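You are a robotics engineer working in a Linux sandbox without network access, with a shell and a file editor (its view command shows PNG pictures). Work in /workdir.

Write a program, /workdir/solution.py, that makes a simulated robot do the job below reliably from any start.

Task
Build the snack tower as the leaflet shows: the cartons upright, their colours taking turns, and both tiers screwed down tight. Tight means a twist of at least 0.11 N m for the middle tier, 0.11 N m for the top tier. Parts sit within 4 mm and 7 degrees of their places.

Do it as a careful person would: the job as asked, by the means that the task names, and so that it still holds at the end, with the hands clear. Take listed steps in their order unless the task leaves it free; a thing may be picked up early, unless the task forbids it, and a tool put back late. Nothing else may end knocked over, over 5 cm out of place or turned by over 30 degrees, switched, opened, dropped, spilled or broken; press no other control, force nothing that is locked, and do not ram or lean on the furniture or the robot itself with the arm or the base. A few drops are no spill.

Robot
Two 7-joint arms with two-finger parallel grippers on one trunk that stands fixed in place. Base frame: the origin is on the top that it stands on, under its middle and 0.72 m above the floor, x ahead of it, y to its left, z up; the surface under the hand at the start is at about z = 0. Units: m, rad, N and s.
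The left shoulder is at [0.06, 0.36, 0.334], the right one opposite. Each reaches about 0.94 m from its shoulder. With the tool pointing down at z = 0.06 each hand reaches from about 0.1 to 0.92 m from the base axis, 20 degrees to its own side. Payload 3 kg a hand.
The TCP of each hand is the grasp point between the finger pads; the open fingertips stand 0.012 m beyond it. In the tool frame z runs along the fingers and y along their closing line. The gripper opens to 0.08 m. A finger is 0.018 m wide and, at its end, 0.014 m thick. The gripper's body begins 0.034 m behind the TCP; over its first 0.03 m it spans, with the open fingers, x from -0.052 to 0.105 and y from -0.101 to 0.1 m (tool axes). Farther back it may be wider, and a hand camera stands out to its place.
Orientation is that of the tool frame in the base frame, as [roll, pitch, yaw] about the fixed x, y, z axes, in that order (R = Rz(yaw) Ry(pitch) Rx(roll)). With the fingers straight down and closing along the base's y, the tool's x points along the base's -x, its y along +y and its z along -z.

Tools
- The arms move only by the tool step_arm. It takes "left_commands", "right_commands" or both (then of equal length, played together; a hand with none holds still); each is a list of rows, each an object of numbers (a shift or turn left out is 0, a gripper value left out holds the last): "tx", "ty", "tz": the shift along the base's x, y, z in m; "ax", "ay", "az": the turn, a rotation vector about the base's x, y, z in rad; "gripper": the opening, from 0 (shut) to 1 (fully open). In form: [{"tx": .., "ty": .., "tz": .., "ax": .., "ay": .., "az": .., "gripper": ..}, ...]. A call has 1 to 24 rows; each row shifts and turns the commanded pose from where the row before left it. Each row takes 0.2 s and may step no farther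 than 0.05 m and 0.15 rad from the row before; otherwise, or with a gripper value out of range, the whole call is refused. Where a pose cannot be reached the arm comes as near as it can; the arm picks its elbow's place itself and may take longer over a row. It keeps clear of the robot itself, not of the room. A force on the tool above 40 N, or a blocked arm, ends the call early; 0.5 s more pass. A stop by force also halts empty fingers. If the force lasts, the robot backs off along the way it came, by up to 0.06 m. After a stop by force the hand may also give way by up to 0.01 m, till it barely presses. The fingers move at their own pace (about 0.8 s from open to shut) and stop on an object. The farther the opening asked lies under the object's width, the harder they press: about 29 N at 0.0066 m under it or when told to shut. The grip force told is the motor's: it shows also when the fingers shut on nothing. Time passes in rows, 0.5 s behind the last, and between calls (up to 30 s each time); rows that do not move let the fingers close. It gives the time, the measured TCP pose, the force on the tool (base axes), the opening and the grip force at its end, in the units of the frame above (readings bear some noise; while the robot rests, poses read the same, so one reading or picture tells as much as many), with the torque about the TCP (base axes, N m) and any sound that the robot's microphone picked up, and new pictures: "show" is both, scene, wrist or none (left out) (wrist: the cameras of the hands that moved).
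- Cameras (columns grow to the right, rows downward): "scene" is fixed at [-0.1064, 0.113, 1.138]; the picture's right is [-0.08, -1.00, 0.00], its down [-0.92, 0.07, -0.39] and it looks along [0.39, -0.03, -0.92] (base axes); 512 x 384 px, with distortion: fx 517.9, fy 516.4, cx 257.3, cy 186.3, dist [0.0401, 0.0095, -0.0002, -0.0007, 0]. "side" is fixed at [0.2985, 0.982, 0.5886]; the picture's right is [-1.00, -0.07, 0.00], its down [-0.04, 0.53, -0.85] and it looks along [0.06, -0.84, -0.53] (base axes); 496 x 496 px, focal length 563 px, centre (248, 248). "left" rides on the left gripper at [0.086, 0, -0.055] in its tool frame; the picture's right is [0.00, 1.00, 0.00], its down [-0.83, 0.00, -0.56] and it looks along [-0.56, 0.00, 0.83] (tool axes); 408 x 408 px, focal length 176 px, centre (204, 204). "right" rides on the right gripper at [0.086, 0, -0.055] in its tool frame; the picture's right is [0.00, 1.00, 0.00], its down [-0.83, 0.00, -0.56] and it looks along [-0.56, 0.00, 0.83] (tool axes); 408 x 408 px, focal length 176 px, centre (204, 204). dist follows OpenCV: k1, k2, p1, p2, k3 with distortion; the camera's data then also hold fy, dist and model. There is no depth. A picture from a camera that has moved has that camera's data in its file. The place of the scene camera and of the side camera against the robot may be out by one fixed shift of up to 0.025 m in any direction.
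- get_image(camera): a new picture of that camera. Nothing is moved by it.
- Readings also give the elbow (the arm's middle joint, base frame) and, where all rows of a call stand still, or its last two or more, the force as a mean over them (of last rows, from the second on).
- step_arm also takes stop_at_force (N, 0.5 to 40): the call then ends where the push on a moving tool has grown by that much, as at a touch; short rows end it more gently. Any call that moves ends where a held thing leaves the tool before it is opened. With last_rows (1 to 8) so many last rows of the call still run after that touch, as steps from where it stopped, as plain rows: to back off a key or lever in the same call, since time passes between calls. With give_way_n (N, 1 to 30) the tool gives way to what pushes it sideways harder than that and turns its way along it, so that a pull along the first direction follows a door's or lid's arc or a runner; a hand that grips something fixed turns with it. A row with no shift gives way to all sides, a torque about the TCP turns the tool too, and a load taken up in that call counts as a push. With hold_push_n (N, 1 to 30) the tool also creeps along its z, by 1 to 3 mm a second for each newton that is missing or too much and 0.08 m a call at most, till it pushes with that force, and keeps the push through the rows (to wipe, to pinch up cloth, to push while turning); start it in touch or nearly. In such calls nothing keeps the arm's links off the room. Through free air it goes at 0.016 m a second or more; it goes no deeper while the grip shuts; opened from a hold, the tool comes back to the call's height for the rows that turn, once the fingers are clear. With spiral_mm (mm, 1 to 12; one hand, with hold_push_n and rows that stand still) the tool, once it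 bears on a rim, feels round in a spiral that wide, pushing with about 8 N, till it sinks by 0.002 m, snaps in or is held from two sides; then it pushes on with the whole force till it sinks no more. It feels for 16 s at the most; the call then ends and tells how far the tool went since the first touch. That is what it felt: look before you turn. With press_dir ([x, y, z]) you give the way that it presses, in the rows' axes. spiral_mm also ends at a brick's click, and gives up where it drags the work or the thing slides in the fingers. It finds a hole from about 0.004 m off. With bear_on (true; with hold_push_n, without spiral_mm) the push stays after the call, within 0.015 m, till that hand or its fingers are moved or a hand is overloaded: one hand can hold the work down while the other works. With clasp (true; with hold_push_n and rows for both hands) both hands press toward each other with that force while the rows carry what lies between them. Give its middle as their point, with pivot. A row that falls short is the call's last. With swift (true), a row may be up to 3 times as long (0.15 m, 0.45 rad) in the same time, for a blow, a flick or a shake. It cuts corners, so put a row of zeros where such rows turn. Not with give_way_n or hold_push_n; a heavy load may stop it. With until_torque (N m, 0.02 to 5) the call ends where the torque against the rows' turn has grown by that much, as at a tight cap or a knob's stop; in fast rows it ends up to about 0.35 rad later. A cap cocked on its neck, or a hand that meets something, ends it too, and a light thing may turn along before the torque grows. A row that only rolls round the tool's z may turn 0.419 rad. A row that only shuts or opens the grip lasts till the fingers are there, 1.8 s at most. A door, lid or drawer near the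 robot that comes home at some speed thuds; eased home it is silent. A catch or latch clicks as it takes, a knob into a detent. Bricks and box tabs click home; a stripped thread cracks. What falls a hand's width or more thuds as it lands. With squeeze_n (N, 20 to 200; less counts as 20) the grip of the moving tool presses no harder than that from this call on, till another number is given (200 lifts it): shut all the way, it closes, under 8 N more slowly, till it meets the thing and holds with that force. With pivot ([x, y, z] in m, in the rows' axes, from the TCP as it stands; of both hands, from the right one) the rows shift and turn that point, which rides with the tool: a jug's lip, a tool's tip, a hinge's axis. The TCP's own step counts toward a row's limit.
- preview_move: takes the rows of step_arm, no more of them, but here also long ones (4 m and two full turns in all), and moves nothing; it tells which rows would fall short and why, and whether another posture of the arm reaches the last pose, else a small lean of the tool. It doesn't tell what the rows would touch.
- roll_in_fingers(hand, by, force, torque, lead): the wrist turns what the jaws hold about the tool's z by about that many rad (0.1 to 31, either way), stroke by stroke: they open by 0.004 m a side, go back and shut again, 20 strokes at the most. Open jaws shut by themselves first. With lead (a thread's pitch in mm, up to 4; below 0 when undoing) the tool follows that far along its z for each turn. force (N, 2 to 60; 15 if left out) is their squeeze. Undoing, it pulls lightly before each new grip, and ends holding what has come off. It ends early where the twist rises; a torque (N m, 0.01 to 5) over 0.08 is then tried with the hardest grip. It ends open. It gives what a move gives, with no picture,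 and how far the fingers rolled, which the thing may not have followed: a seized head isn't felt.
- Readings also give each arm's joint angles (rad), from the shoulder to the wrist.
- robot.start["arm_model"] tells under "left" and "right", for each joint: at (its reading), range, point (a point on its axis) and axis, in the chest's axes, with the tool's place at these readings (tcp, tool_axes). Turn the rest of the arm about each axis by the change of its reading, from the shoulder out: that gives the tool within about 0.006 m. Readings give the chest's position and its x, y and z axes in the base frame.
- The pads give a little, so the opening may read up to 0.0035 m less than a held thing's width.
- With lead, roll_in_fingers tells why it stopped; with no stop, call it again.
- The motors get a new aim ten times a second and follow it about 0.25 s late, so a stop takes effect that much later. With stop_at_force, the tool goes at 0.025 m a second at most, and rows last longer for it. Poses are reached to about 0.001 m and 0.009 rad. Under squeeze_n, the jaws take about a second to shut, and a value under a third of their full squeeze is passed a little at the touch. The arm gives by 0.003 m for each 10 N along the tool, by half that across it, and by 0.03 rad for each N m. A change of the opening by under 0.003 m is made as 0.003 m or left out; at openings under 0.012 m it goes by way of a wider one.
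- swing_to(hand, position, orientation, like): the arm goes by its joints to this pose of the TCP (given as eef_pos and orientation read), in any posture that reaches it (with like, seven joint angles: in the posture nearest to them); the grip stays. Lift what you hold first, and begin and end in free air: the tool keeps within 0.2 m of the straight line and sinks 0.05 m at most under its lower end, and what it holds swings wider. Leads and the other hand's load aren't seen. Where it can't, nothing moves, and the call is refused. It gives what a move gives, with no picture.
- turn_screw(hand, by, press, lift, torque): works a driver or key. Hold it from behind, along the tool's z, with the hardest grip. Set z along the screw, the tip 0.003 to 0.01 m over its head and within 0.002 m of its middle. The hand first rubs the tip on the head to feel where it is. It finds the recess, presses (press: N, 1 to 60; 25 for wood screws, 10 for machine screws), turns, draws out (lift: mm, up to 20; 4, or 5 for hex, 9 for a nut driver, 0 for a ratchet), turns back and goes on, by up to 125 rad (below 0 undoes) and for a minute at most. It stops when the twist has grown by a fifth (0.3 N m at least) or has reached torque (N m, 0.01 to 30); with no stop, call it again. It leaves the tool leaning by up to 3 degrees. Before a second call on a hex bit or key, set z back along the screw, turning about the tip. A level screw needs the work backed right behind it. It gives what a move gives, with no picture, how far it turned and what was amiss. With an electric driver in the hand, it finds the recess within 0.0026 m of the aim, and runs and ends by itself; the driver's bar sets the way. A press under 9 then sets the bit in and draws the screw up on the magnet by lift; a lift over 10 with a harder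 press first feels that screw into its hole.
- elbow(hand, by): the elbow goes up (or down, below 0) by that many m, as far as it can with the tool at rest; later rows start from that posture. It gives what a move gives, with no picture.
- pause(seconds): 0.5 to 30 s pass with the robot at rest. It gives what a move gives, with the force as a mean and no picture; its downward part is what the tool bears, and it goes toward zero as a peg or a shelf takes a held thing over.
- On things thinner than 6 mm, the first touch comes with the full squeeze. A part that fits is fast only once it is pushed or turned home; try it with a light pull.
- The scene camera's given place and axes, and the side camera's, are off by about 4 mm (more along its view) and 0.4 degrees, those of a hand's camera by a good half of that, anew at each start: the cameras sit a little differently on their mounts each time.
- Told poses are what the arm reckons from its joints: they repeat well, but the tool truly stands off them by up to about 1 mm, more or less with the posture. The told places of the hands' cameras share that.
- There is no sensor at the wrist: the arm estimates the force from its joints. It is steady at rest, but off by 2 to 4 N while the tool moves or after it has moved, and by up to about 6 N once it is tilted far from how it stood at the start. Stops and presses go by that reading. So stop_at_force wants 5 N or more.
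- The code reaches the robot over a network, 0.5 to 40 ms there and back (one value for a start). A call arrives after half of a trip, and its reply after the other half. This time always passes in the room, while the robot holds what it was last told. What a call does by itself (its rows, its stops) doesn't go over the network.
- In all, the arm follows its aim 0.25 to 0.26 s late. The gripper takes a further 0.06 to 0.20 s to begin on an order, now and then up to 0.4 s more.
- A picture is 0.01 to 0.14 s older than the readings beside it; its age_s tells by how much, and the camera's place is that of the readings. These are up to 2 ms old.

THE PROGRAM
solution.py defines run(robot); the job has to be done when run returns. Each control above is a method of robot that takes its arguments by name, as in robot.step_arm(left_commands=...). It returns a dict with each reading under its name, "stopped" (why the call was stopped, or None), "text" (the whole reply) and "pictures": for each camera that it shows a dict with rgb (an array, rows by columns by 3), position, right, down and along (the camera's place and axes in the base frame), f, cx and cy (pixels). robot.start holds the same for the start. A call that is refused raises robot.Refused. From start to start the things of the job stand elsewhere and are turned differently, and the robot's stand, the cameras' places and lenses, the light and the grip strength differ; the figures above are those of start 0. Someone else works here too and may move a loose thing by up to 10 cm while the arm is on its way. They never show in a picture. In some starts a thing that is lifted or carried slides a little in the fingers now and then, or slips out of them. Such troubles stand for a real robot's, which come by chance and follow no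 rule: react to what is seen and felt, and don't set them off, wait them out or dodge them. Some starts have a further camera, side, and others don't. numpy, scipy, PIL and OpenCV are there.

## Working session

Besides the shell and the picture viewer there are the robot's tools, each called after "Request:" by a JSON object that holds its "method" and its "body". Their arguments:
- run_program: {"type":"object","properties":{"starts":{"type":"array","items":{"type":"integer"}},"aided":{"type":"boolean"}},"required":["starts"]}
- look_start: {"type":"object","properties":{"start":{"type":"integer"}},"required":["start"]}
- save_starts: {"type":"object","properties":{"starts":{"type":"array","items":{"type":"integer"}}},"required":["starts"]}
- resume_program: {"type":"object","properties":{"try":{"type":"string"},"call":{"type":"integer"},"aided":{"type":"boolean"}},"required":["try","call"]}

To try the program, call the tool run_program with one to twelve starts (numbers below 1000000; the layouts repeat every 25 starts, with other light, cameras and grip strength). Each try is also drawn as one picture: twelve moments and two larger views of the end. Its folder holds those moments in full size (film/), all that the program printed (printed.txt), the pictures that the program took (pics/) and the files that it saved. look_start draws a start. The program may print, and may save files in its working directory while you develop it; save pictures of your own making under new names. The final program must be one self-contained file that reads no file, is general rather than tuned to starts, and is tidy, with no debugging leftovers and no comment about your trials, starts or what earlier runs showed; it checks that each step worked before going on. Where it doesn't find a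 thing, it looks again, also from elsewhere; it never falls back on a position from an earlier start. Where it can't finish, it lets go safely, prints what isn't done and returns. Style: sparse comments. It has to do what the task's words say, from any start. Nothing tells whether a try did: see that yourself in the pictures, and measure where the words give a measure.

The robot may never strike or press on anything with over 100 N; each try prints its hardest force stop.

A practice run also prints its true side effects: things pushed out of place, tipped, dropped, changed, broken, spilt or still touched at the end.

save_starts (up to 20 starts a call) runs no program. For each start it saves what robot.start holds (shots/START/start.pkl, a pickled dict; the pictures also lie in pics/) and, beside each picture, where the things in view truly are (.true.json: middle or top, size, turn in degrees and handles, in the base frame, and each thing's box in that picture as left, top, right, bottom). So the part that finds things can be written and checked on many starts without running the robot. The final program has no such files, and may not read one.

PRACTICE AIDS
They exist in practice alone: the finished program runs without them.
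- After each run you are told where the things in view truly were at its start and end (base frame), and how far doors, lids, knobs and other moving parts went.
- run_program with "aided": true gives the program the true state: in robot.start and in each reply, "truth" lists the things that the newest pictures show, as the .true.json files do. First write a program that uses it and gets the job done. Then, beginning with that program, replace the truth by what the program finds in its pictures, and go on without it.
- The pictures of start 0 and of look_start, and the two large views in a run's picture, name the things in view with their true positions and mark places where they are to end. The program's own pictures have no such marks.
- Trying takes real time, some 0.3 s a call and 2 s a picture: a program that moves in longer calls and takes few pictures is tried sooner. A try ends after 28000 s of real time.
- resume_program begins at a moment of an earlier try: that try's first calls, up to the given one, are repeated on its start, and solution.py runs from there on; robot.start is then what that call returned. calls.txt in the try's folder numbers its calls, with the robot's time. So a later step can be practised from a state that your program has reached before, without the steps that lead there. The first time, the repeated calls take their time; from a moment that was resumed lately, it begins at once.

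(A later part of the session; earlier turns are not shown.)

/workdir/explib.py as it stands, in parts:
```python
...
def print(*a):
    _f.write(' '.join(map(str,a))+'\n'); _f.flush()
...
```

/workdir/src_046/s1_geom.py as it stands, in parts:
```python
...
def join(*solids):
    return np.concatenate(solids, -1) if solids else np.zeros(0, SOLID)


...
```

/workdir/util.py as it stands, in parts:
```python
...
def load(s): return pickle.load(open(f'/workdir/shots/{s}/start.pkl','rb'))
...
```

View /workdir/runs/046_start817/film.png

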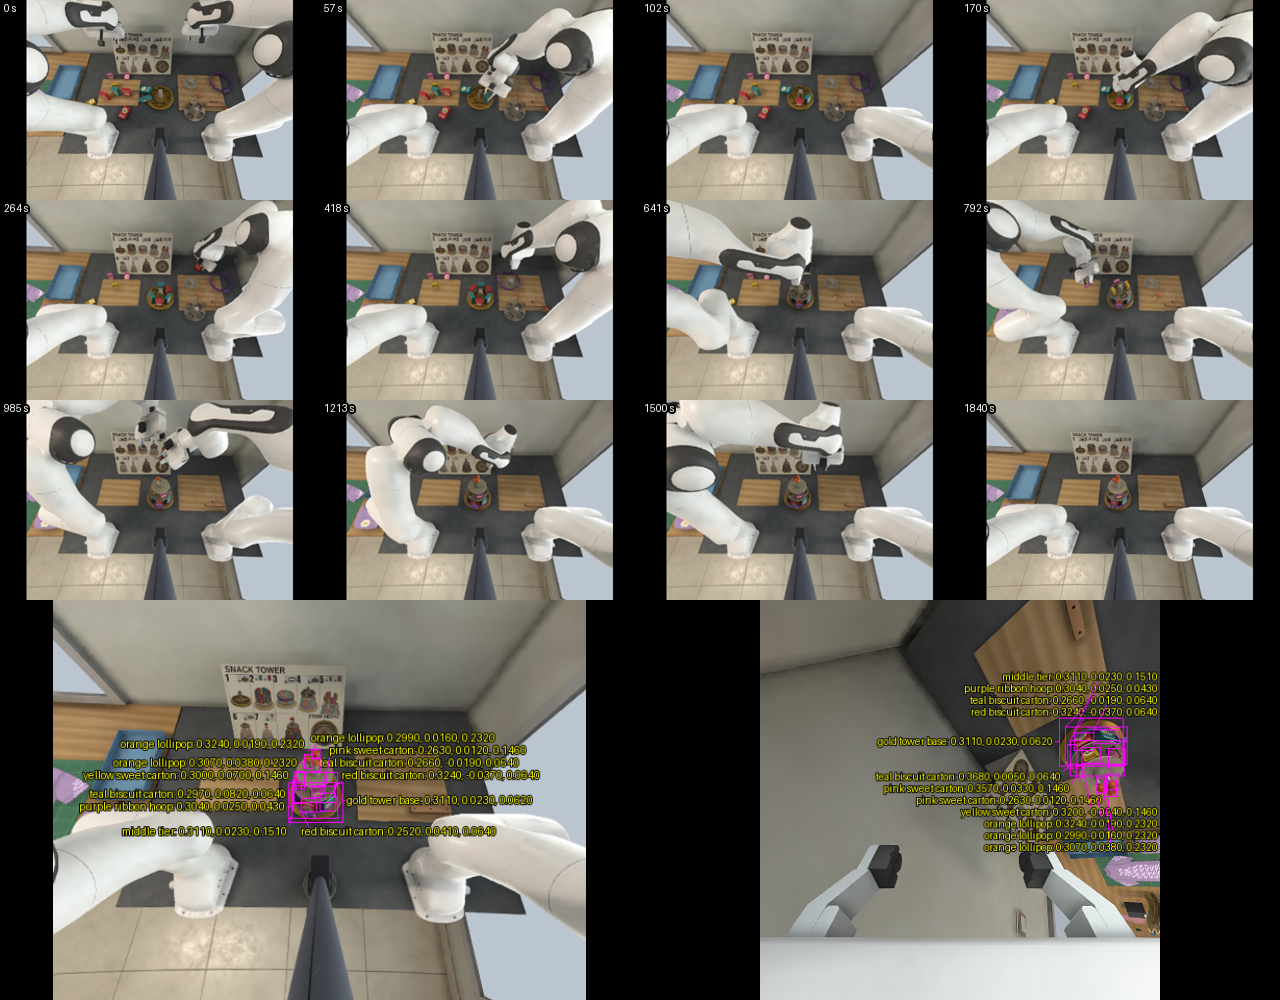

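```bash
cd /workdir; python - <<'E'
import glob,os,json
run='046_start817'
calls=[l.split() for l in open(f'runs/{run}/calls.txt')]
pics=sorted((int(os.path.basename(f).split('_')[0]),f) for f in glob.glob(f'runs/{run}/pics/*.json'))[4:]
k=0; s=''; out=[]
for c in calls:
    if not c[0].isdigit(): continue
    if c[-1]=='get_image':
        n,f=pics[k]; k+=1; d=json.load(open(f)); p=d['position']
        out.append(f"{s}[{n}{f.split('_')[-1][0]} c{c[0]} {float(c[1]):.0f}s]"); s=''
    else: s+={'step_arm':'.','swing_to':'~','pause':'P'}.get(c[-1],'?')
print(' '.join(out))
E
```

```text
.[2l c2 2s] [3r c3 2s] .[5l c5 5s] [6r c6 5s] .[9l c8 7s] [10r c9 7s] .[12l c11 9s] [13r c12 9s] .[16l c14 11s] [17r c15 11s] .[19l c17 12s] [20r c18 12s] ~~~~.[28r c24 36s] .[31r c26 40s] ...~[37r c31 48s] ~~[41r c34 52s] .[43r c36 56s] ..[47r c39 60s] ..~[52r c43 64s] ~.[56r c46 70s] .[59r c48 74s] ...~[65r c53 80s] ~[68r c55 85s] .[70r c57 90s] ..[74r c60 94s] ..~[79r c64 98s] ~~.[85l c68 109s] .[87l c70 113s] ...~[93l c75 120s] ~[96l c77 124s] .[98l c79 129s] ..[102l c82 133s] ..~[106l c86 136s] ~~~.[112r c91 146s] .[115r c93 150s] ...~[120r c98 157s] ~~[124r c101 163s] .[126r c103 167s] ..[130r c106 170s] ..~[134r c110 173s] ~~.[139l c114 179s] .[141l c116 184s] ...~[147l c121 191s] ~~[150l c124 195s] .[152l c126 200s] ..[156l c129 202s] ..~[160l c133 205s] ~.[164l c136 212s] .[166l c138 216s] ...~[171l c143 222s] ~~[175l c146 225s] .[177l c148 230s] ..[180l c151 233s] ..~[185l c155 236s] ~~~.[190r c160 243s] .[193r c162 248s] ...~[198r c167 254s] ~~[201r c170 259s] .[204r c172 264s] ..[207r c175 268s] ..~[211r c179 271s] ~.[214r c182 275s] .[217r c184 279s] ...~[222r c189 286s] ~~[225r c192 291s] .[228r c194 295s] ..[231r c197 299s] .~~~[236r c202 308s] ~~[240r c205 316s] .[242r c207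 320s] ..[245r c210 324s] ..~[249r c214 327s] ~[252r c216 332s] ~[254r c218 336s] ~[256r c220 341s] ~~.[260l c224 349s] .[263l c226 353s] ......~~[272l c235 369s] ~[275l c237 376s] ~[277l c239 379s] ~~.[281r c243 385s] .[283r c245 390s] ....~[290r c251 399s] ~[292r c253 402s] ~[294r c255 406s] ~[296r c257 409s] ~[298r c259 415s] ~.[302r c262 418s] .[304r c264 423s] ....~[310r c270 432s] ~~[313r c273 437s] .[316r c275 443s] .....[322r c281 451s] ~~[325r c284 456s] ~[327r c286 460s] ~[329r c288 465s] ~~.[334l c292 472s] .[336l c294 476s] ....~[342l c300 487s] ~[345l c302 494s] .~[348l c305 499s] .....[354l c311 506s] ..~~[359l c316 511s] ~[361l c318 517s] ~[364l c320 521s] ~.[367l c323 528s] .[369l c325 533s] ...~[374l c330 540s] ~~[377l c333 545s] .[380l c335 549s] ..[383l c338 552s] ..~[387l c342 556s] ~~.[391l c346 565s] .[393l c348 569s] ...~[398l c353 577s] ~~~~[404l c358 584s] .[406l c360 588s] ..[409l c363 591s] ........................~[437l c389 641s] ~.[440l c392 646s] .[442l c394 651s] ...~[447l c399 657s] ~[449l c401 664s] .[451l c403 669s] ..[454l c406 672s] ..~[459l c410 675s] ~.[462l c413 683s] .[464l c415 688s] ...~[469l c420 694s] ~[471l c422 699s] .[473l c424 703s] ..[476l c427 707s] ..~[480l c431 710s] ~~.[485l c435 717s] .[487l c437 721s] ...~[492l c442 728s] ~~~[497l c446 734s] .[499l c448 738s] ..[502l c451 742s] ..~[506l c455 745s] ~.[510l c458 751s] .[512l c460 756s] ...~[517l c465 762s] ~~[520l c468 765s] .[522l c470 769s] ..[525l c473 772s] ..~[529l c477 775s] ~.[532l c480 778s] .[534l c482 782s] ...~[539l c487 789s] ~~~~[545l c492 798s] .[547l c494 802s] ..[550l c497 806s] ..~[554l c501 809s] ~~~.[559r c506 818s] .[561r c508 822s] ...~[566r c513 829s] ~[568r c515 834s] .[571r c517 839s] ..[574r c520 842s] .........................~[602r c547 892s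] ~.[605r c550 899s] ~[607r c552 900s] ...~[612r c557 907s] ~~.~~P[620l c564 921s] ~.P[624l c568 924s] ~~~P[629l c573 930s] ~.P[634l c577 933s] ~~~~P[640l c583 940s] ~.P[644l c587 943s] .......~[653l c596 954s] ~~~.[658r c601 962s] .[660r c603 967s] ...~[665r c608 974s] ~~~~~P[674l c615 986s] ~.P[678l c619 989s] ~~~P[683l c624 994s] ~.P[687l c628 998s] ~~~P[692l c633 1004s] ..P[696l c637 1008s] .......~[705l c646 1019s] ~~.[709l c650 1027s] .[711l c652 1032s] ......~~[721l c661 1046s] ~[723l c663 1050s] ~[725l c665 1055s] ~.[728l c668 1058s] .[730l c670 1062s] ...~[735l c675 1069s] ~.~~~P[742r c682 1082s] ~.P[746r c686 1085s] ~~~P[751r c691 1092s] ~.P[756r c695 1095s] ~~~P[761r c700 1102s] ~.P[765r c704 1106s] .......~[774r c713 1117s] ~~[777l c716 1122s] ~[779l c718 1128s] ~~[782l c721 1132s] ~[784l c723 1138s] ~[786l c725 1144s] ~~[790l c728 1151s] ~[792l c730 1157s] ~[794l c732 1165s] ~[796l c734 1169s] ~[798l c736 1178s] ~[800l c738 1180s] ~~[803l c741 1187s] ~~[806l c744 1194s] ~~[809l c747 1200s] ~~[812l c750 1206s] ~~[816l c753 1213s] ~[818l c755 1216s] ~[820l c757 1221s] ~~.[824r c761 1234s] ~~[827r c764 1240s] ~[829r c766 1243s] ~~[832r c769 1246s] ~~[835r c772 1252s] ~~[838r c775 1259s] ~[840r c777 1266s] ~[842r c779 1271s] ~~[846r c782 1278s] ~~~[850r c786 1290s] ~~[853r c789 1301s] ~[855r c791 1306s] ~~[858r c794 1309s] ~~~[862r c798 1315s] ~~[865r c801 1321s] ~[867r c803 1326s] ~~[870r c806 1332s] ~~[873r c809 1339s] ~[875r c811 1343s] ~[878r c813 1349s] ~[880r c815 1355s] ~[882r c817 1359s] ~[884r c819 1368s] ~[886r c821 1374s] ~~[889r c824 1386s] ~~[892r c827 1392s] ~~[895r c830 1395s] ~~~[899r c834 1401s] ~~[902r c837 1407s] ~[904r c839 1412s] ~~[907r c842 1418s] ~[910r c844 1421s] ~~[913r c847 1425s] ~~~[917r c851 1434s] ~[919r c853 1442s] ~[921r c855 1450s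] ~[923r c857 1454s] ~~~[927l c861 1463s] ~~~.[932l c866 1478s] ~[934l c868 1479s] ~~[937l c871 1484s] ~[939l c873 1487s] ~~[942l c876 1490s] ~[944l c878 1495s] ~[947l c880 1500s] ~[949l c882 1504s] ~[951l c884 1512s] ~[953l c886 1516s] ~[955l c888 1523s] ~[957l c890 1526s] ~[959l c892 1529s] ~~[962l c895 1534s] ~~~[966l c899 1540s] ~~[969l c902 1545s] ~~~[973l c906 1556s] ~~~[977l c910 1568s] ~[979l c912 1578s] ~~[983l c915 1589s] ~~~[987l c919 1599s] ~~[990l c922 1610s] ~[992l c924 1618s] ~[994l c926 1625s] ~[996l c928 1631s] ~[998l c930 1635s] ~[1000l c932 1638s] ~~[1003l c935 1643s] ~~~[1007l c939 1648s] ~~[1010l c942 1653s] ~~~[1014l c946 1664s] ~~~[1019l c950 1676s] ~[1021l c952 1686s] ~~[1024l c955 1695s] ~~~[1028l c959 1704s] ~~[1031l c962 1713s] ~[1033l c964 1721s] ~[1035l c966 1728s] ~[1037l c968 1735s] ~[1039l c970 1739s] ~[1041l c972 1742s] ~~[1044l c975 1747s] ~[1046l c977 1753s] ~~~[1051l c981 1762s] ~~[1054l c984 1768s] ~~~[1058l c988 1776s] ~~~[1062l c992 1783s] ~[1064l c994 1795s] ~[1066l c996 1805s] ~~[1069l c999 1815s] ~[1071l c1001 1822s] ~~[1074l c1004 1833s]
```

```bash
cd /workdir && cmp solution.py solution_046.py && ls && ls -d */046* 2>/dev/null; wc -l src/*.py
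```

```text
Q.pkl
a.txt
a1.py
a2.py
a3.py
b.txt
ba.py
ba33.pkl
ba33b.pkl
build.py
chk41.py
d702.py
d702b.py
d702c.py
d702d.py
d702e.py
d702f.py
dbt.py
dev.py
e1.py
e50.py
e51.py
e52.py
e53.py
e_loll.py
ed.py
edge53.pkl
explib.py
fp.py
fp.txt
fp0.txt
fp1.txt
fp2.py
hd.py
hd2.py
hd3.py
hd4.py
holds.pkl
holds0.pkl
holds1.pkl
hooks.py
lay.py
lg.sh
lol.py
ma.sh
ma.txt
ma0.txt
mc.py
mc_a.txt
mc_b.txt
mkexp.py
mock.py
mon.txt
mv.py
mvs.py
o0.txt
o1
o1.old
o1.txt
o2
o2.old
o2.txt
pics
probeR.pkl
pv.py
rec.py
runs
shots
sm.sh
solution.py
solution_041.py
solution_043.py
solution_046.py
src
src_022
src_028
src_030
src_031
src_035
src_036
src_039
src_041
src_043
src_046
src_ctx5
src_prewrap
start0
t.py
t1.py
t2.py
t3.py
t4.py
t5.py
t6.py
t7.py
th.py
tk.py
tka.sh
tl.py
tp.py
tpa.sh
tprev.py
u1.py
u10.py
u2.py
u3.py
u4.py
u5.py
u6.py
u604.pkl
u7.py
u8.py
u9.py
unused.py
util.py
v
why.py
worlds
wrap.py
runs/046_start702
runs/046_start800
runs/046_start801
runs/046_start805
runs/046_start807
runs/046_start808
runs/046_start810
runs/046_start812
runs/046_start813
runs/046_start814
runs/046_start817
runs/046_start823
   238 src/s1_geom.py
   143 src/s2_models.py
   177 src/s3_vision.py
   406 src/s4_find.py
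   118 src/s5_arm.py
   407 src/s6_plan.py
   601 src/s7_scene.py
   106 src/s8_robot.py
   553 src/s9_job.py
  2749 total
```

```bash
cd /workdir && cat src/s7_scene.py
```

```text
# ---------------------------------------------------------------- the scene and what to do next

COUNTS = {'base': 1, 'hoop': 1, 'middle': 1, 'top': 1, 'holder': 1, 'parts board': 1, 'carton board': 1,
          'leaflet': 1, 'teal': 3, 'red': 3, 'pink': 2, 'yellow': 2, 'lollipop': 3, 'side table': 1}
# The parts of a step, what carries them, their seats on it, and how far above a seat they enter and are let go.
Step = namedtuple('Step', 'kinds carrier seats entry release')
STEPS = (Step(('red', 'teal'), 'base', raised(BASE_POCKETS, BIG[2] / 2), POCKET_DEPTH, 0.0),
         Step(('hoop',), 'base', around(6) @ at(z=0.032) @ rz(np.pi), 0.076, 0.0745),
         Step(('middle',), 'base', at(z=[BASE_SEAT]), SCREW, 0.0045),
         Step(('pink', 'yellow'), 'middle', raised(MIDDLE_POCKETS, SMALL[2] / 2), POCKET_DEPTH, 0.0),
         Step(('top',), 'middle', at(z=[MIDDLE_SEAT]), SCREW, 0.0045),
         Step(('lollipop',), 'top', raised(HOLES, STICK - HOLE_DEPTH), HOLE_DEPTH, 0.007))
STEP_OF = {kind: step for step in STEPS for kind in step.kinds}
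FLOORS = {'base': 0.0, 'middle': BASE_SEAT, 'top': BASE_SEAT + MIDDLE_SEAT}


def merged(things):
    """One shape of several things, in the frame of the first."""
    shape, edges, count = Shape(things[0].shape.solids), [], 0
    for thing in things:
        T, e = inv(things[0].T) @ thing.T, thing.shape.edges.copy()
        e['p'], e['owner'] = apply(T, e['p']), e['owner'] + count
        for name in ('tangent', 'a', 'b'):
            e[name] = e[name] @ axes(T).T
        edges.append(e)
        count += len(thing.shape.solids)
    shape.solids, shape.edges = moved(solids_of(things), inv(things[0].T)), np.concatenate(edges)
    shape.radius = norm(shape.edges['p']).max() + HEAD
    return shape


class Scene:
    def __init__(self):
        self.things, self.far_edge = [], None
        self.mishaps, self.dead_ends, self.tried = [], [], []

    def of(self, *kinds):
        return [thing for thing in self.things if thing.kind in kinds]

    def tower(self):
        return self.of('base') + [thing for thing in self.things if thing.seated]

    def shut_in(self):
        """The parts that a tier keeps in their places."""
        floors = [STEP_OF[tier.kind].carrier for tier in self.of(*TIERS) if tier.seated]
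        return [thing for thing in self.of('hoop', *CARTONS) if thing.seated and STEP_OF[thing.kind].carrier in floors]

    def loose(self, kinds=STEP_OF):
        return [thing for thing in self.of(*kinds) if not thing.seated and not thing.doubted]

    def caught(self):
        """The loose things that stand or hang on the tower."""
        return [thing for base in self.of('base') for thing in self.loose() if norm(pos(thing.T - base.T)[:2]) < 0.09]

    def in_doubt(self):
        return [thing for thing in self.things if thing.doubted]

    def missing(self):
        counts = {kind: count - sum(not thing.doubted for thing in self.of(kind)) for kind, count in COUNTS.items()}
        return {kind: count for kind, count in counts.items() if count}

    def undone(self, kind):
        return COUNTS[kind] - sum(thing.seated and thing.tight for thing in self.of(kind))

    def step(self):
        return next((step for step in STEPS if any(map(self.undone, step.kinds))), None)

    def due(self):
        kinds = self.step().kinds if self.step() else ()
        return [thing for thing in self.of(*kinds) if not (thing.seated and thing.tight)]

    def start_afresh(self):
        self.mishaps, self.dead_ends = [], []
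        for thing in self.things:
            thing.times_set_aside = 0
        for thing in self.due():
            thing.lose()

    def solids(self, *without):
        return solids_of([thing for thing in self.things if thing not in without and not thing.doubted])

    def left_edge(self):
        if self.of('side table'):
            return self.of('side table')[0].T[1, 3]
        ys = [thing.T[1, 3] for thing in self.things]
        return (max(ys) + min(ys) + TABLE_WIDTH) / 2

    def obstacles(self, *without):
        """What a hand has to keep clear of; lollipops in their holes give way a little."""
        things = [grown(thing.solids, -0.003 * (thing.seated and thing.kind == 'lollipop'))
                  for thing in self.things if thing not in without]
        return join(room_solids(self.far_edge, self.left_edge()), *things)

    def outlying(self, T):
        """How far a pose is beyond the part of the table that the hands reach well."""
        x, y = T[0, 3], self.left_edge() - T[1, 3]
        return max(0.16 - x, 0, x - self.far_edge + 0.12) + max(0.08 - y, 0, y - TABLE_WIDTH + 0.12)

    def ground(self, points):
        height = np.zeros(points.shape[:-1])
        for board in self.of('parts board', 'carton board'):
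            local = np.abs((points - pos(board.T)) @ axes(board.T))
            height = np.maximum(height, BOARD * (local < board.shape.solids['half'][0])[..., :2].all(-1))
        return height

    # Keeping up with the pictures

    def candidates(self, kind, wanted, views):
        others, height = self.solids(), 0.07 * (1 + sum(thing.kind in FLOORS for thing in self.tower()))
        if kind in CARTONS or kind == 'lollipop':
            return find_painted(kind, wanted, views, others, max(height, 0.14), self.free_seats(kind))
        if kind == 'hoop':
            return [find_hoop(views, others, self.free_seats(kind))]
        return [(find_round if kind in FLOORS else find_straight)(kind, views, others)]

    def find_missing(self, views, held=None):
        if len(self.tower()) > 1 and any(thing.doubted and thing.kind in FLOORS for thing in self.tower()):
            self.find_tower(views, outline_matches('base', views, join(), 0, [0], count=1)[0] @ around(60))
        for kind, wanted in self.missing().items():
            for thing in self.candidates(kind, wanted, views):
                if thing.quality > (0.45 if thing.shape.radius < 0.15 else 0.25):
                    self.add(thing)
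        for carton in self.of(*CARTONS):
            if not carton.doubted and carton not in (held, *self.shut_in()):
                self.read_lean(carton, views)
        for thing in [thing for kind in STEP_OF for thing in self.loose([kind]) if thing is not held]:
            self.read_print(thing)
            self.try_seat(thing)

    def add(self, thing):
        """Takes in a thing that was found, in place of the nearest one of its kind that was in doubt."""
        stale = [old for old in self.of(thing.kind) if old.doubted]
        if old := min(stale, key=lambda old: norm(pos(old.T - thing.T)), default=None):
            self.things.remove(old)
            thing.times_set_aside = old.times_set_aside
            if norm(pos(old.T - thing.T)) < 0.005:
                thing.false_alarms, thing.turned, thing.tight = old.false_alarms + 1, old.turned, old.tight
            for board in self.of('parts board') * (thing.kind == 'holder'):
                T = level(thing.T) @ inv(level(old.T)) @ board.T
                board.T = fit_pose(board.shape, T, thing.views, self.solids(board), (6, 4, 2.5), weight=LEVEL)[0]
        self.things.append(thing)

    def read_print(self, thing):
        if thing.kind in CARTONS:
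            evidence = print_evidence(thing, thing.views, self.solids(thing)) + thing.right_way_up
            thing.T, thing.right_way_up = thing.T @ ry(np.pi * (evidence < 0)), min(abs(evidence), 0.15)

    def read_lean(self, carton, views):
        """Tells from two or more close views whether a carton at a pocket stands in it or has tipped inward."""
        size, others, weight = CARTONS[carton.kind], self.solids(carton), spread_of(0.002, 0.04)
        rim = at(0, -size[1] / 2, 0.007 - size[2] / 2)
        views = [view for view in views if norm(pos(view.T - carton.T)) < 0.33
                 and edge_count(view, carton, others) > 0.25 * len(carton.shape.edges)]
        for seat in [carton.T] if carton.seated else self.free_seats(carton.kind):
            if len(views) > 1 and norm(pos(seat - carton.T)) < 0.028:
                own, found = (best_fit(carton.kind, poses, views, others, weight=weight)
                              for poses in ([carton.T], seat @ rim @ rx(np.arange(0, 25, 8) * DEG) @ inv(rim)))
                if found.quality > max(own.quality + (0.2 if carton.seated else -0.1), 0.65):
                    carton.T, carton.views, carton.seated = found.T, found.views, False

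    def find_tower(self, views, guesses):
        tower = self.tower()
        shape, others = merged(tower), self.solids(*tower)
        views = best_views(views, pos(guesses[0]), 3)
        T = max((fit_pose(shape, T, views, others, (4, 2), weight=LEVEL) for T in guesses), key=lambda fit: fit[1])[0]
        T, quality = fit_pose(shape, T, views, others, weight=LEVEL)
        if quality > 0.45:
            self.set_pose(tower[0], T)
            for thing in tower:
                thing.doubted, thing.views = False, list(views)

    def settle_tier(self, tier, view):
        """Finds how a tier and the tower under it are turned after the screwing."""
        seat = STEP_OF[tier.kind].seats[0]
        tier.seated, tier.views, tier.T = False, [view], self.carrier(tier.kind).T @ seat
        self.find_tower([view], self.of('base')[0].T @ rz(np.arange(-40, 11, 5) * DEG))
        for _ in range(2):
            tier.T = with_best_heading(tier)
            self.refine(tier, view)
        tier.seated, tier.T = True, placed(level(tier.T), pos(self.carrier(tier.kind).T @ seat))
        tier.tight = tier.tight and not tier.doubted

    def check(self, view, *without):
        """Doubts the things that a new view should show but doesn't."""
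        for thing in self.things:
            lost = thing.doubted and not thing.views
            out_of_range = thing.shape.radius > 0.15 or norm(pos(thing.T - view.T)) > 0.38
            if lost or out_of_range or thing in (*without, *self.shut_in()):
                continue
            others = solids_of([other for other in self.things if other is not thing])
            if edge_count(view, thing, others) > 0.2 * len(thing.shape.edges):
                quality = quality_at(thing.shape, thing.T, view, others)
                in_shade = (thing.seated and not thing.doubted
                            and outline_share(thing.shape, thing.T, view, others) > 0.18)
                thing.false_alarms += thing.doubted and quality >= 0.55
                thing.doubted = quality < (0.55 if thing.doubted else 0.3 / 2 ** thing.false_alarms) and not in_shade
                thing.views = thing.views[-5:] + [view] * (quality > 0.45)

    def shows_tower(self, view):
        tower = self.tower()
        return quality_at(merged(tower), tower[0].T, view, self.solids(*tower)) > 0.27

    def resting_poses(self, thing, views):
        """A thing's pose put down on what is close under it; at a board's edge that is either of two levels."""
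        main, ray = thing.solids[:1 + (thing.kind in FLOORS)], unit(pos(thing.T - views[-1].T))
        floors = np.unique(self.ground(pos(thing.T) + 0.008 * around(4)[:, :3, 0]))
        gaps = (main['T'][:, 2, 3] - extent(main, UP[None, None])[:, 0]).min() - floors
        gap = min([*gaps] + [off[2] for off in pos(thing.T - self.free_seats(thing.kind)) if norm(off) < 0.008],
                  key=abs)
        if len(gaps) > 1 and len(views) > 2 and abs(gap) < 0.005 and ray[2] < -0.5:
            return at(*np.outer(ray / ray[2], -gaps)) @ thing.T
        return [raised(thing.T, -gap)] if abs(gap) < 0.0035 else []

    def stick_down(self, T):
        """A lying lollipop's pose with its stick on the ground, if it is nearly so."""
        along = np.linspace(0.025, STICK, 9)
        stick = apply(T, np.outer(-along, UP))
        angle = ((stick[:, 2] - self.ground(stick) - 0.0018) / along).min()
        return nudged(T, np.r_[0, 0, 0, angle * unit(cross(T[:3, 2], UP))]) if abs(angle) < 0.14 and lean(T) > 1 else T

    def refine(self, thing, view=None):
        """Fits a thing to its views, to the latest alone if it has shifted since the others."""
        def fit(views, windows):
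            if thing in self.tower():
                prior = raised(thing.T, FLOORS[thing.kind] - thing.T[2, 3])
                return fit_pose(thing.shape, thing.T, views, others, windows, prior, LEVEL)
            poses, spin = self.resting_poses(thing, views), 0.05
            if thing.kind == 'lollipop':
                poses, spin = map(self.stick_down, poses), (0.012, 0.012, 0.05)
            fits = [fit_pose(thing.shape, T, views, others, windows, T, spread_of((0.02, 0.02, 0.0005), spin))
                    for T in poses]
            fits = fits or [fit_pose(thing.shape, thing.T, views, others, windows, thing.T, spread_of(0.005, 0.1))]
            return max(fits, key=lambda found: found[1])

        others = self.solids(thing)
        if view:
            shown, facing = edge_count(view, thing, others), edge_count(view, thing, join())
            if shown < max(20, 0.07 * len(thing.shape.edges)):
                return
            T, quality = fit([view], (7, 4, 2.5, 1.5))
            if shown < 0.7 * facing and 0.15 < quality < 0.55:
                return
            least = 0.53 if thing.kind == 'lollipop' and lean(T) > 1 and not thing.false_alarms else 0.4
            thing.doubted = quality < least and not (thing.seated and self.shows_tower(view))
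            if quality < least:
                return
            thing.views = [old for old in thing.views if old is not view][-3:] + [view]
            if differ(T, thing.T, 0.0025, 0.08):
                common = fit(thing.views, (4, 2.5, 1.5))[0]
                if fit_pose(thing.shape, common, [view], others, (1.5,),
                            weight=spread_of(0.0003, 0.005))[1] > quality - 0.07:
                    T = common
                else:
                    thing.views = [view]
            self.set_pose(thing, T)
        T, thing.quality = fit(thing.views, (2.5, 1.5, 1.5))
        self.set_pose(thing, T)
        if thing.kind == 'hoop':
            thing.T = with_best_heading(thing)

    def set_pose(self, thing, T):
        if thing in self.tower():
            shift = raised(level(T), FLOORS[thing.kind] - T[2, 3]) @ inv(thing.T)
            for part in self.tower():
                part.T = shift @ part.T
        else:
            thing.T = level(T) if thing.kind not in CARTONS and lean(T) < 2 * DEG else T

    # Seats

    def carrier(self, kind):
        return self.of(STEP_OF[kind].carrier)[0]

    def free_seats(self, kind):
        """The seats that a kind of part may take next: colours take turns, and the bow goes before a red carton."""
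        step = STEP_OF.get(kind)
        if not step or not any(thing.kind == step.carrier for thing in self.tower()):
            return np.zeros((0, 4, 4))
        seats = self.carrier(kind).T @ step.seats
        free = np.ones(len(seats), bool)
        for thing in self.tower():
            apart = np.arange(len(seats)) - norm(pos(seats @ at(y=-0.06 * (kind == 'hoop')) - thing.T)).argmin()
< truncated lines 285-373 >
...                         self.obstacles(thing)) < 0.003
        reach = np.min([np.abs(norm(pos(leaning @ inv(FLANGE) - T)) - 0.5) for T in SHOULDER.values()], 0)
        costs = np.repeat(costs, 12 * len(stances))
        costs = costs + (lean(poses) > 1) * (3 + 4 * hemmed_in + 15 * np.maximum(reach - 0.1, 0))
        return self.station(thing, grasps, poses, PUT_PLAY, costs[:, None])

    def aside(self, thing, source):
        """A move to a free spot, if possible to one from which the thing can go on toward its seat."""
        target, moves = self.rests(thing, source.grasps), []
        while len(moves) < 6 and (move := best_move(thing, source, target)):
            onward = self.source(thing, move.end.T)
            if STEP_OF[thing.kind] is not self.step() or self.to_seat(thing, onward, 4.5):
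                return move
            moves.append((move, onward))
            target.ban(move.end.T)
        for move, onward in moves:
            if best_move(thing, onward, self.rests(thing, onward.grasps, upright=True)):
                return move
        return moves[0][0] if moves else None

    def turn(self, carton):
        """Fingers set askew round a carton, which turn it to suit the hand as they shut."""
        found, grasps = [], GRASPS[carton.kind]
        for T, angle in itertools.product(alike(carton.kind, carton.T), np.array([12, -12, 24, -24, 34, -34]) * DEG):
            tools = T @ grasps['T']
            about = at(*pos(tools).T) @ rz(angle) @ at(*-pos(tools).T)
            askew = grasps.copy()
            askew['T'] = inv(carton.T) @ about @ tools
            askew['spare'], askew['cost'] = 0.039 * abs(angle), grasps['cost'] + abs(angle)
            fingers = hand_at(askew['T'], askew['width'] + askew['spare'] + 2 * PUSH_PLAY[0])
            room = clearance(moved(carton.shape.solids, raised(inv(about) @ T, 0.002)), self.obstacles(carton))
            found.append(askew[(np.abs(tools[:, 2, 1]) < 0.2) & (room > -0.003)
                               & (clearance(fingers, carton.shape.solids) > 0.002)])
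        station = self.station(carton, np.concatenate(found), carton.T[None], PUSH_PLAY)
        move = best_move(carton, station, station, 9) if len(station.grasps) else None
        return move and move._replace(purpose='turn')

    def way_to_room(self, thing):
        """Places round a thing, and from each how far it would have to slide to where a hand fits over it."""
        reach, solids = np.arange(-50, 51) * 0.005, join(self.obstacles(thing), *FOOT.values())
        shifts = at(*mesh(reach, reach))
        free = clearance(moved(thing.solids[:1], raised(shifts, 0.002)), solids, 0.001) > -0.003
        places, source = pos(shifts @ thing.T), self.source(thing)
        tools = (source.poses[:, None] @ source.grasps['T']).reshape(-1, 4, 4)
        grasps = np.tile(source.grasps, len(source.poses))
        off_shoulders = np.all([norm(places - pos(T)) > 0.39 for T in SHOULDER.values()], 0)
        tried = free & (np.arange(len(free)) % 8 == 0) & off_shoulders
        left = np.full(len(free), 0.4)
        for k in np.argsort(grasps['cost'] + 100 * grasps['spare'] + 10 * tools[:, 2, 2] - 100 * tools[:, 2, 3])[:8]:
            hands = hand_at(shifts[tried] @ tools[k], np.full(tried.sum(), grasps['width'][k] + 0.008))
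            left[np.flatnonzero(tried)[clearance(hands, solids, 0.003) > 0.002]] = 0
        steps = -0.005 * np.hypot(*np.mgrid[-1:2, -1:2])
        for _ in range(80):
            left = np.where(free, ndimage.grey_erosion(left.reshape(len(reach), -1), structure=steps).ravel(), 0.4)
        return places[free], left[free]

    def push(self, thing, most=25):
        """A straight push with shut fingers to where the thing is easier to grasp, or on the way there."""
        best, lengths = Move(thing, None, None, most), np.arange(1, 21) * 0.01
        places, left = self.way_to_room(thing)
        fans = (rz(pointing(thing.T)) @ around(24))[:, None] @ rz(np.array([0, 3, -3, 6, -6]) * DEG)
        for fan in fans[5:20] if thing.kind == 'lollipop' else fans:
            poses = fan[:, None] @ at(lengths) @ inv(fan)[:, None] @ thing.T
            room = np.array([clearance(moved(thing.shape.solids[:1], raised(T, 0.002)), self.obstacles(thing))
                             for T in poses])
            runs = np.cumprod(room > -np.minimum(0.05 * lengths, 0.003) - 0.001, 1).sum(1)
            way, poses = fan[runs.argmax()], poses[runs.argmax()]
            stops = [k for k in (2, 4, 7, 11, 15, 19) if k < runs.max()]
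            pushers = pusher_poses(thing, way, self.ground(pos(thing.T))) if stops else []
            source = len(pushers) and self.station(thing, pushers, thing.T[None], PUSH_PLAY)
            if not source or not best_move(thing, source, source):
                continue
            for k in stops:
                move = best_move(thing, source, self.station(thing, pushers, poses[k:k + 1], PUSH_PLAY),
                                 best.cost - 15 * lengths[k])
                space = move and source.spaces[HANDS.index(move.end.hand)]
                if move and space.line(move.start.q, move.end.tool, SHUT_HAND) is not None:
                    cost = move.cost + 15 * lengths[k] + 60 * max(self.outlying(poses[k]) - self.outlying(thing.T), 0)
                    cost += sum(1.5 * np.exp(-(norm(pos(poses[k] - T)) / 0.04) ** 2) for T in self.dead_ends)
                    further = left[norm(places - pos(poses[k])).argmin()]
                    cost += min(self.grasp_cost(thing, poses[k], most=min(7, best.cost - cost)), 8 + 30 * further)
                    best = min(best, move._replace(cost=cost, purpose='push'), key=lambda move: move.cost)
        return best if best.start else None

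    def roll(self, lollipop):
        """A stroke over the head that rolls it round the stick's end, toward where it is easier to grasp."""
        T, best = lollipop.T, Move(lollipop, None, None, 30)
        end = at(*pos(T @ at(z=-STICK)))
        for sense in (1, -1):
            way = rz(pointing(T) + sense * 96 * DEG)
            poses, to_go = end @ rz(sense * 0.11 * np.arange(1, 15)) @ inv(end) @ T, np.inf
            room = clearance(moved(lollipop.shape.solids[:1], raised(poses, 0.003)), self.obstacles(lollipop))
            for k, rolled in enumerate(poses[np.minimum.accumulate(room) > -0.001][1::2]):
                lying = raised(rolled, self.ground(pos(rolled)) + HEAD - rolled[2, 3])
                to_go = min(to_go, 1.5 * k + self.grasp_cost(lollipop, lying, most=min(7, to_go - 1.5 * k)))
            for slant in np.array([0, 15, -15, 30, -30, 40, 52]) * DEG:
                rollers, extra = roller_poses(T, way @ ry(slant)), to_go + 4 * abs(slant)
                strokes = at(*pos(way @ ry(slant / 2) @ at([0, 0.03])).T)
                ends = [self.station(lollipop, rollers, stroke @ T[None], PUSH_PLAY) for stroke in strokes]
                if move := best_move(lollipop, *ends, best.cost - extra):
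                    best = move._replace(cost=move.cost + extra, purpose='roll')
        return best if best.start else None

    def drag(self, carton):
        """A stroke that presses on a lying carton and draws it toward the freest side."""
        solids, top = join(self.obstacles(carton), *FOOT.values()), extent(carton.solids, UP[None, None])[0, 0]
        probes = moved(ball((0.05, 0, 0.15), 0), at(*pos(carton.T)) @ around(12))
        way = around(12)[np.argmax(clearance(probes, solids[1:], 0.3) - [self.outlying(T) for T in probes['T'][:, 0]])]
        rim = nearest_in(carton.solids, pos(carton.T)[None] + 0.04 * way[:3, 0])[0] - pos(carton.T)
        pressers = presser_poses(carton, pos(carton.T) + rim - 0.006 * unit(rim) + top * UP)
        ends = [self.station(carton, pressers, at(*length * way[:3, 0]) @ carton.T[None], PUSH_PLAY)
                for length in (0, 0.045)]
        move = best_move(carton, *ends, 9) if top < 0.013 else None
        return move and move._replace(purpose='roll')

    def straighten(self, carton):
        """A stroke that presses on the top of a carton that leans in its pocket and draws it upright."""
        size = CARTONS[carton.kind]
        for seat in self.free_seats(carton.kind):
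            foot, top = pos((seat - carton.T) @ at(z=size[2] / 2 * np.array([-1, 1])))
            if norm(foot) < 0.006 and 0.012 < norm(top) < 0.03:
                pressers = presser_poses(carton, pos(carton.T @ at(z=size[2] / 2)) + 0.005 * unit(top) + 0.0015 * UP)
                pressers = pressers[clearance(moved(SHUT_HAND, pressers['T']), carton.shape.solids) > 0.0005]
                ends = [self.station(carton, pressers, at(*share * top) @ carton.T[None], PUSH_PLAY)
                        for share in (0, 0.85)]
                move = best_move(carton, *ends, 9) if len(pressers) else None
                return move and move._replace(purpose='roll')
        return None

    def untangle(self, cartons):
        """A move that takes a caught hoop off the tower, or else sets a leaning carton upright."""
        for hoop in self.of('hoop'):
            if cartons and hoop in self.caught():
                return self.aside(hoop, self.source(hoop))
        return next(filter(None, map(self.straighten, cartons)), None)

    def way_out(self, lollipop):
        """A frame on the ground under a lollipop's stick, its x across the stick and toward the freer side."""
        T, spot = lollipop.T, pos(lollipop.T @ at(z=-0.032))
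        ways = at(*spot[:2], self.ground(spot)) @ rz(pointing(T) + np.array([100, -100]) * DEG)
        return ways[clearance(moved(ball((0.05, 0, 0.05), 0), ways),
                              join(self.obstacles(lollipop), *FOOT.values()), 0.1).argmax()]

    def rake(self, lollipop):
        """A move that sets another lollipop's stick behind this one's, where the fingers can't get."""
        over, beside = mesh(np.arange(0, 46, 15) * DEG, np.arange(-30, 31, 15) * DEG)
        poses = alike('lollipop',
                      self.way_out(lollipop) @ at(-0.008 - 0.01 * over, 0, 0.002) @ ry(over) @ rx(beside) @ at(z=STICK))
        moves = []
        for other in [other for other in self.of('lollipop') if other is not lollipop]:
            source = self.source(other)
            blocked_poses = clearance(moved(other.shape.solids, raised(poses, 0.002)), self.solids(other)) < 0.001
            costs = np.where(blocked_poses[:, None] | unsure(source.grasps),
                             np.inf, lean(poses)[:, None] + 2 * other.seated)
            target = self.station(other, source.grasps, poses, PUT_PLAY, costs)
            moves.append(best_move(other, source, target, checks=6000))
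        move = min(filter(None, moves), key=lambda move: move.cost, default=None)
        return move and move._replace(purpose='rake', stroke=0.055 * self.way_out(lollipop)[:3, 0])

    def burden(self, thing):
        """How much of the other loose things lies or leans on this one."""
        others = [other for other in self.loose() if other is not thing]
        covered = clearance(moved(thing.shape.solids, raised(thing.T, np.array([0.01, 0.03]))),
                            solids_of(others)).min() < -0.003
        slanted = [other for other in others if other.kind in CARTONS and np.abs(other.T[2, :3]).max() < 0.99]
        return 9 * covered + 2 * (clearance(thing.solids[None], solids_of(slanted))[0] < 0.003)

    def next_move(self):
        due = sorted(self.due(), key=self.burden)
        if due[0].seated:
            return self.regrip(due[0])
        if move := self.untangle([thing for thing in due if thing.kind in CARTONS]):
            return move
        sources = {thing: self.source(thing) for thing in due}
        moves = [self.to_seat(thing, sources[thing]) for thing in due]
        best = min(filter(None, moves), default=None,
                   key=lambda move: move.cost + self.burden(move.thing) - 1.5 * (lean(move.thing.T) > 0.5))
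        if best and best.cost + self.burden(best.thing) < 6.5:
            return best
        for thing in due:
            if self.burden(thing) < 9 and np.isfinite(self.grasp_cost(thing)) and thing.times_set_aside < 2:
                if move := self.aside(thing, sources[thing]):
                    return move
        if best and (best.cost < 11 or np.isfinite(self.grasp_cost(best.thing))):
            return best
        return next(filter(None, map(self.make_room, due)), best)

    def least_tried(self, thing, *means):
        """A move by the first of some means that gives one, beginning with those used least where the thing lies."""
        used = [name for name, T in self.tried if norm(pos(T - thing.T)) < 0.012]
        for plan in sorted(means, key=lambda plan: used.count(plan.__name__)):
            if move := plan(thing):
                self.tried.append((plan.__name__, thing.T))
                return move
        return None

    def make_room(self, thing):
        """A move that frees a thing: of a neighbour if one is in the way, else of the thing where it lies."""
        def clear_away(others):
            return next(filter(None, (self.aside(other, self.source(other)) for other in others)), None)

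        def awkward_pick(_):
            return np.isfinite(self.grasp_cost(thing, most=10)) and clear_away([thing])

        def push_clear(_):
            return self.push(thing, most=10)

        hemmed_in = self.burden(thing) >= 9 or not np.isfinite(self.grasp_cost(thing))
        around_it = thing.solids if hemmed_in else solids_of(self.tower())
        gaps = {other: clearance(around_it[None], other.solids, 0.1)[0] for other in self.loose() if other is not thing}
        near = [other for other in sorted(gaps, key=gaps.get) if gaps[other] < 0.1 and other.times_set_aside < 3]
        move, rolls = None, thing.kind == 'lollipop' and thing.T[2, 3] < 0.04
        if np.isfinite(self.grasp_cost(thing, without=near)):
            move = clear_away(sorted(near, key=lambda other: np.isinf(self.grasp_cost(thing, without=[other]))))
        if hemmed_in and rolls:
            move = move or self.least_tried(thing, self.roll, awkward_pick, push_clear, self.rake, self.push)
        if hemmed_in:
            move = move or clear_away(other for other in near if gaps[other] < 0.02)
            move = move or thing.kind in CARTONS and self.turn(thing)
        if hemmed_in and not move:
            push = self.push(thing)
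            if not push or push.cost > 10:
                move = clear_away(near)
            if thing.kind in CARTONS and (not push or self.outlying(push.end.T) > self.outlying(thing.T)):
                move = move or self.drag(thing)
            elif thing.kind in CARTONS and push.cost > 15:
                move = move or self.least_tried(thing, self.drag, self.push)
            move = move or push
        return move or clear_away([thing]) or (rolls and not hemmed_in and self.rake(thing))
```

```bash
cd /workdir && sed -n 283,330p src/s7_scene.py
```

```text
        for thing in self.tower():
            apart = np.arange(len(seats)) - norm(pos(seats @ at(y=-0.06 * (kind == 'hoop')) - thing.T)).argmin()
            if thing.kind in step.kinds:
                free &= (apart != 0) & ((kind not in CARTONS) | (apart % 2 == (thing.kind != kind)))
            if (kind, thing.kind) == ('hoop', 'red'):
                free &= apart % 2 == 0
        return seats[free]

    def try_seat(self, thing):
        for seat in self.free_seats(thing.kind):
            error = inv(seat) @ thing.T
            turned = thing.kind in CARTONS and abs(error[1, 0]) > 0.11
            high = error[2, 3] - 0.005 * (thing.kind in TIERS)
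            shift, slant = (0.007, 15 * DEG) if thing.kind == 'lollipop' else (0.0045, 6 * DEG)
            if norm(pos(error)[:2]) < shift and -0.008 < high < 0.004 and lean(error) < slant and not turned:
                sway = at(*pos(error)[:2] * (thing.kind == 'lollipop'))
                thing.seated, thing.T = True, seat @ sway @ rz(heading(error) * (thing.kind not in CARTONS))

    # Choosing a move

    def station(self, thing, grasps, poses, plays, costs=0.0, without=()):
        if thing.kind == 'hoop' and plays is PUT_PLAY:
            grasps = np.array([squared_up(grasp) for grasp in grasps])
        return Station(thing.kind, grasps, poses, self.obstacles(thing, *without), plays, costs, self.mishaps)

    def source(self, thing, T=None, without=()):
        T = thing.T if T is None else T
        if thing.kind == 'lollipop':
            return self.station(thing, lollipop_grasps(T, self.ground, self.solids(thing, *without)),
                                T[None], PICK_PLAY, without=without)
        return self.station(thing, GRASPS[thing.kind], alike(thing.kind, T), PICK_PLAY, without=without)

    def grasp_cost(self, thing, T=None, without=(), most=7):
        source = self.source(thing, T, without)
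        move = best_move(thing, source, source, most)
        return move.cost if move else np.inf

    def to_seat(self, thing, source, most=np.inf):
        seats = self.free_seats(thing.kind)
        seats = seats[clearance(moved(thing.shape.solids, seats), self.solids(thing, *self.tower())) > 0.001]
        if STEP_OF[thing.kind] is not self.step() or not len(seats):
            return None
        G, poses = source.grasps['T'], alike(thing.kind, raised(seats, STEP_OF[thing.kind].release))
        if thing.kind in TIERS:
            costs = np.where(G[:, 2, 2] < -0.997, 0, np.inf)
        elif thing.kind == 'lollipop':
            # A hand keeps to its own side and begins with the far hole.
            leftward = poses[:, 1, :3] @ G[:, :3, 2].T + 100 * (poses[:, 1, 3:] - poses[:, 1, 3].mean())
```

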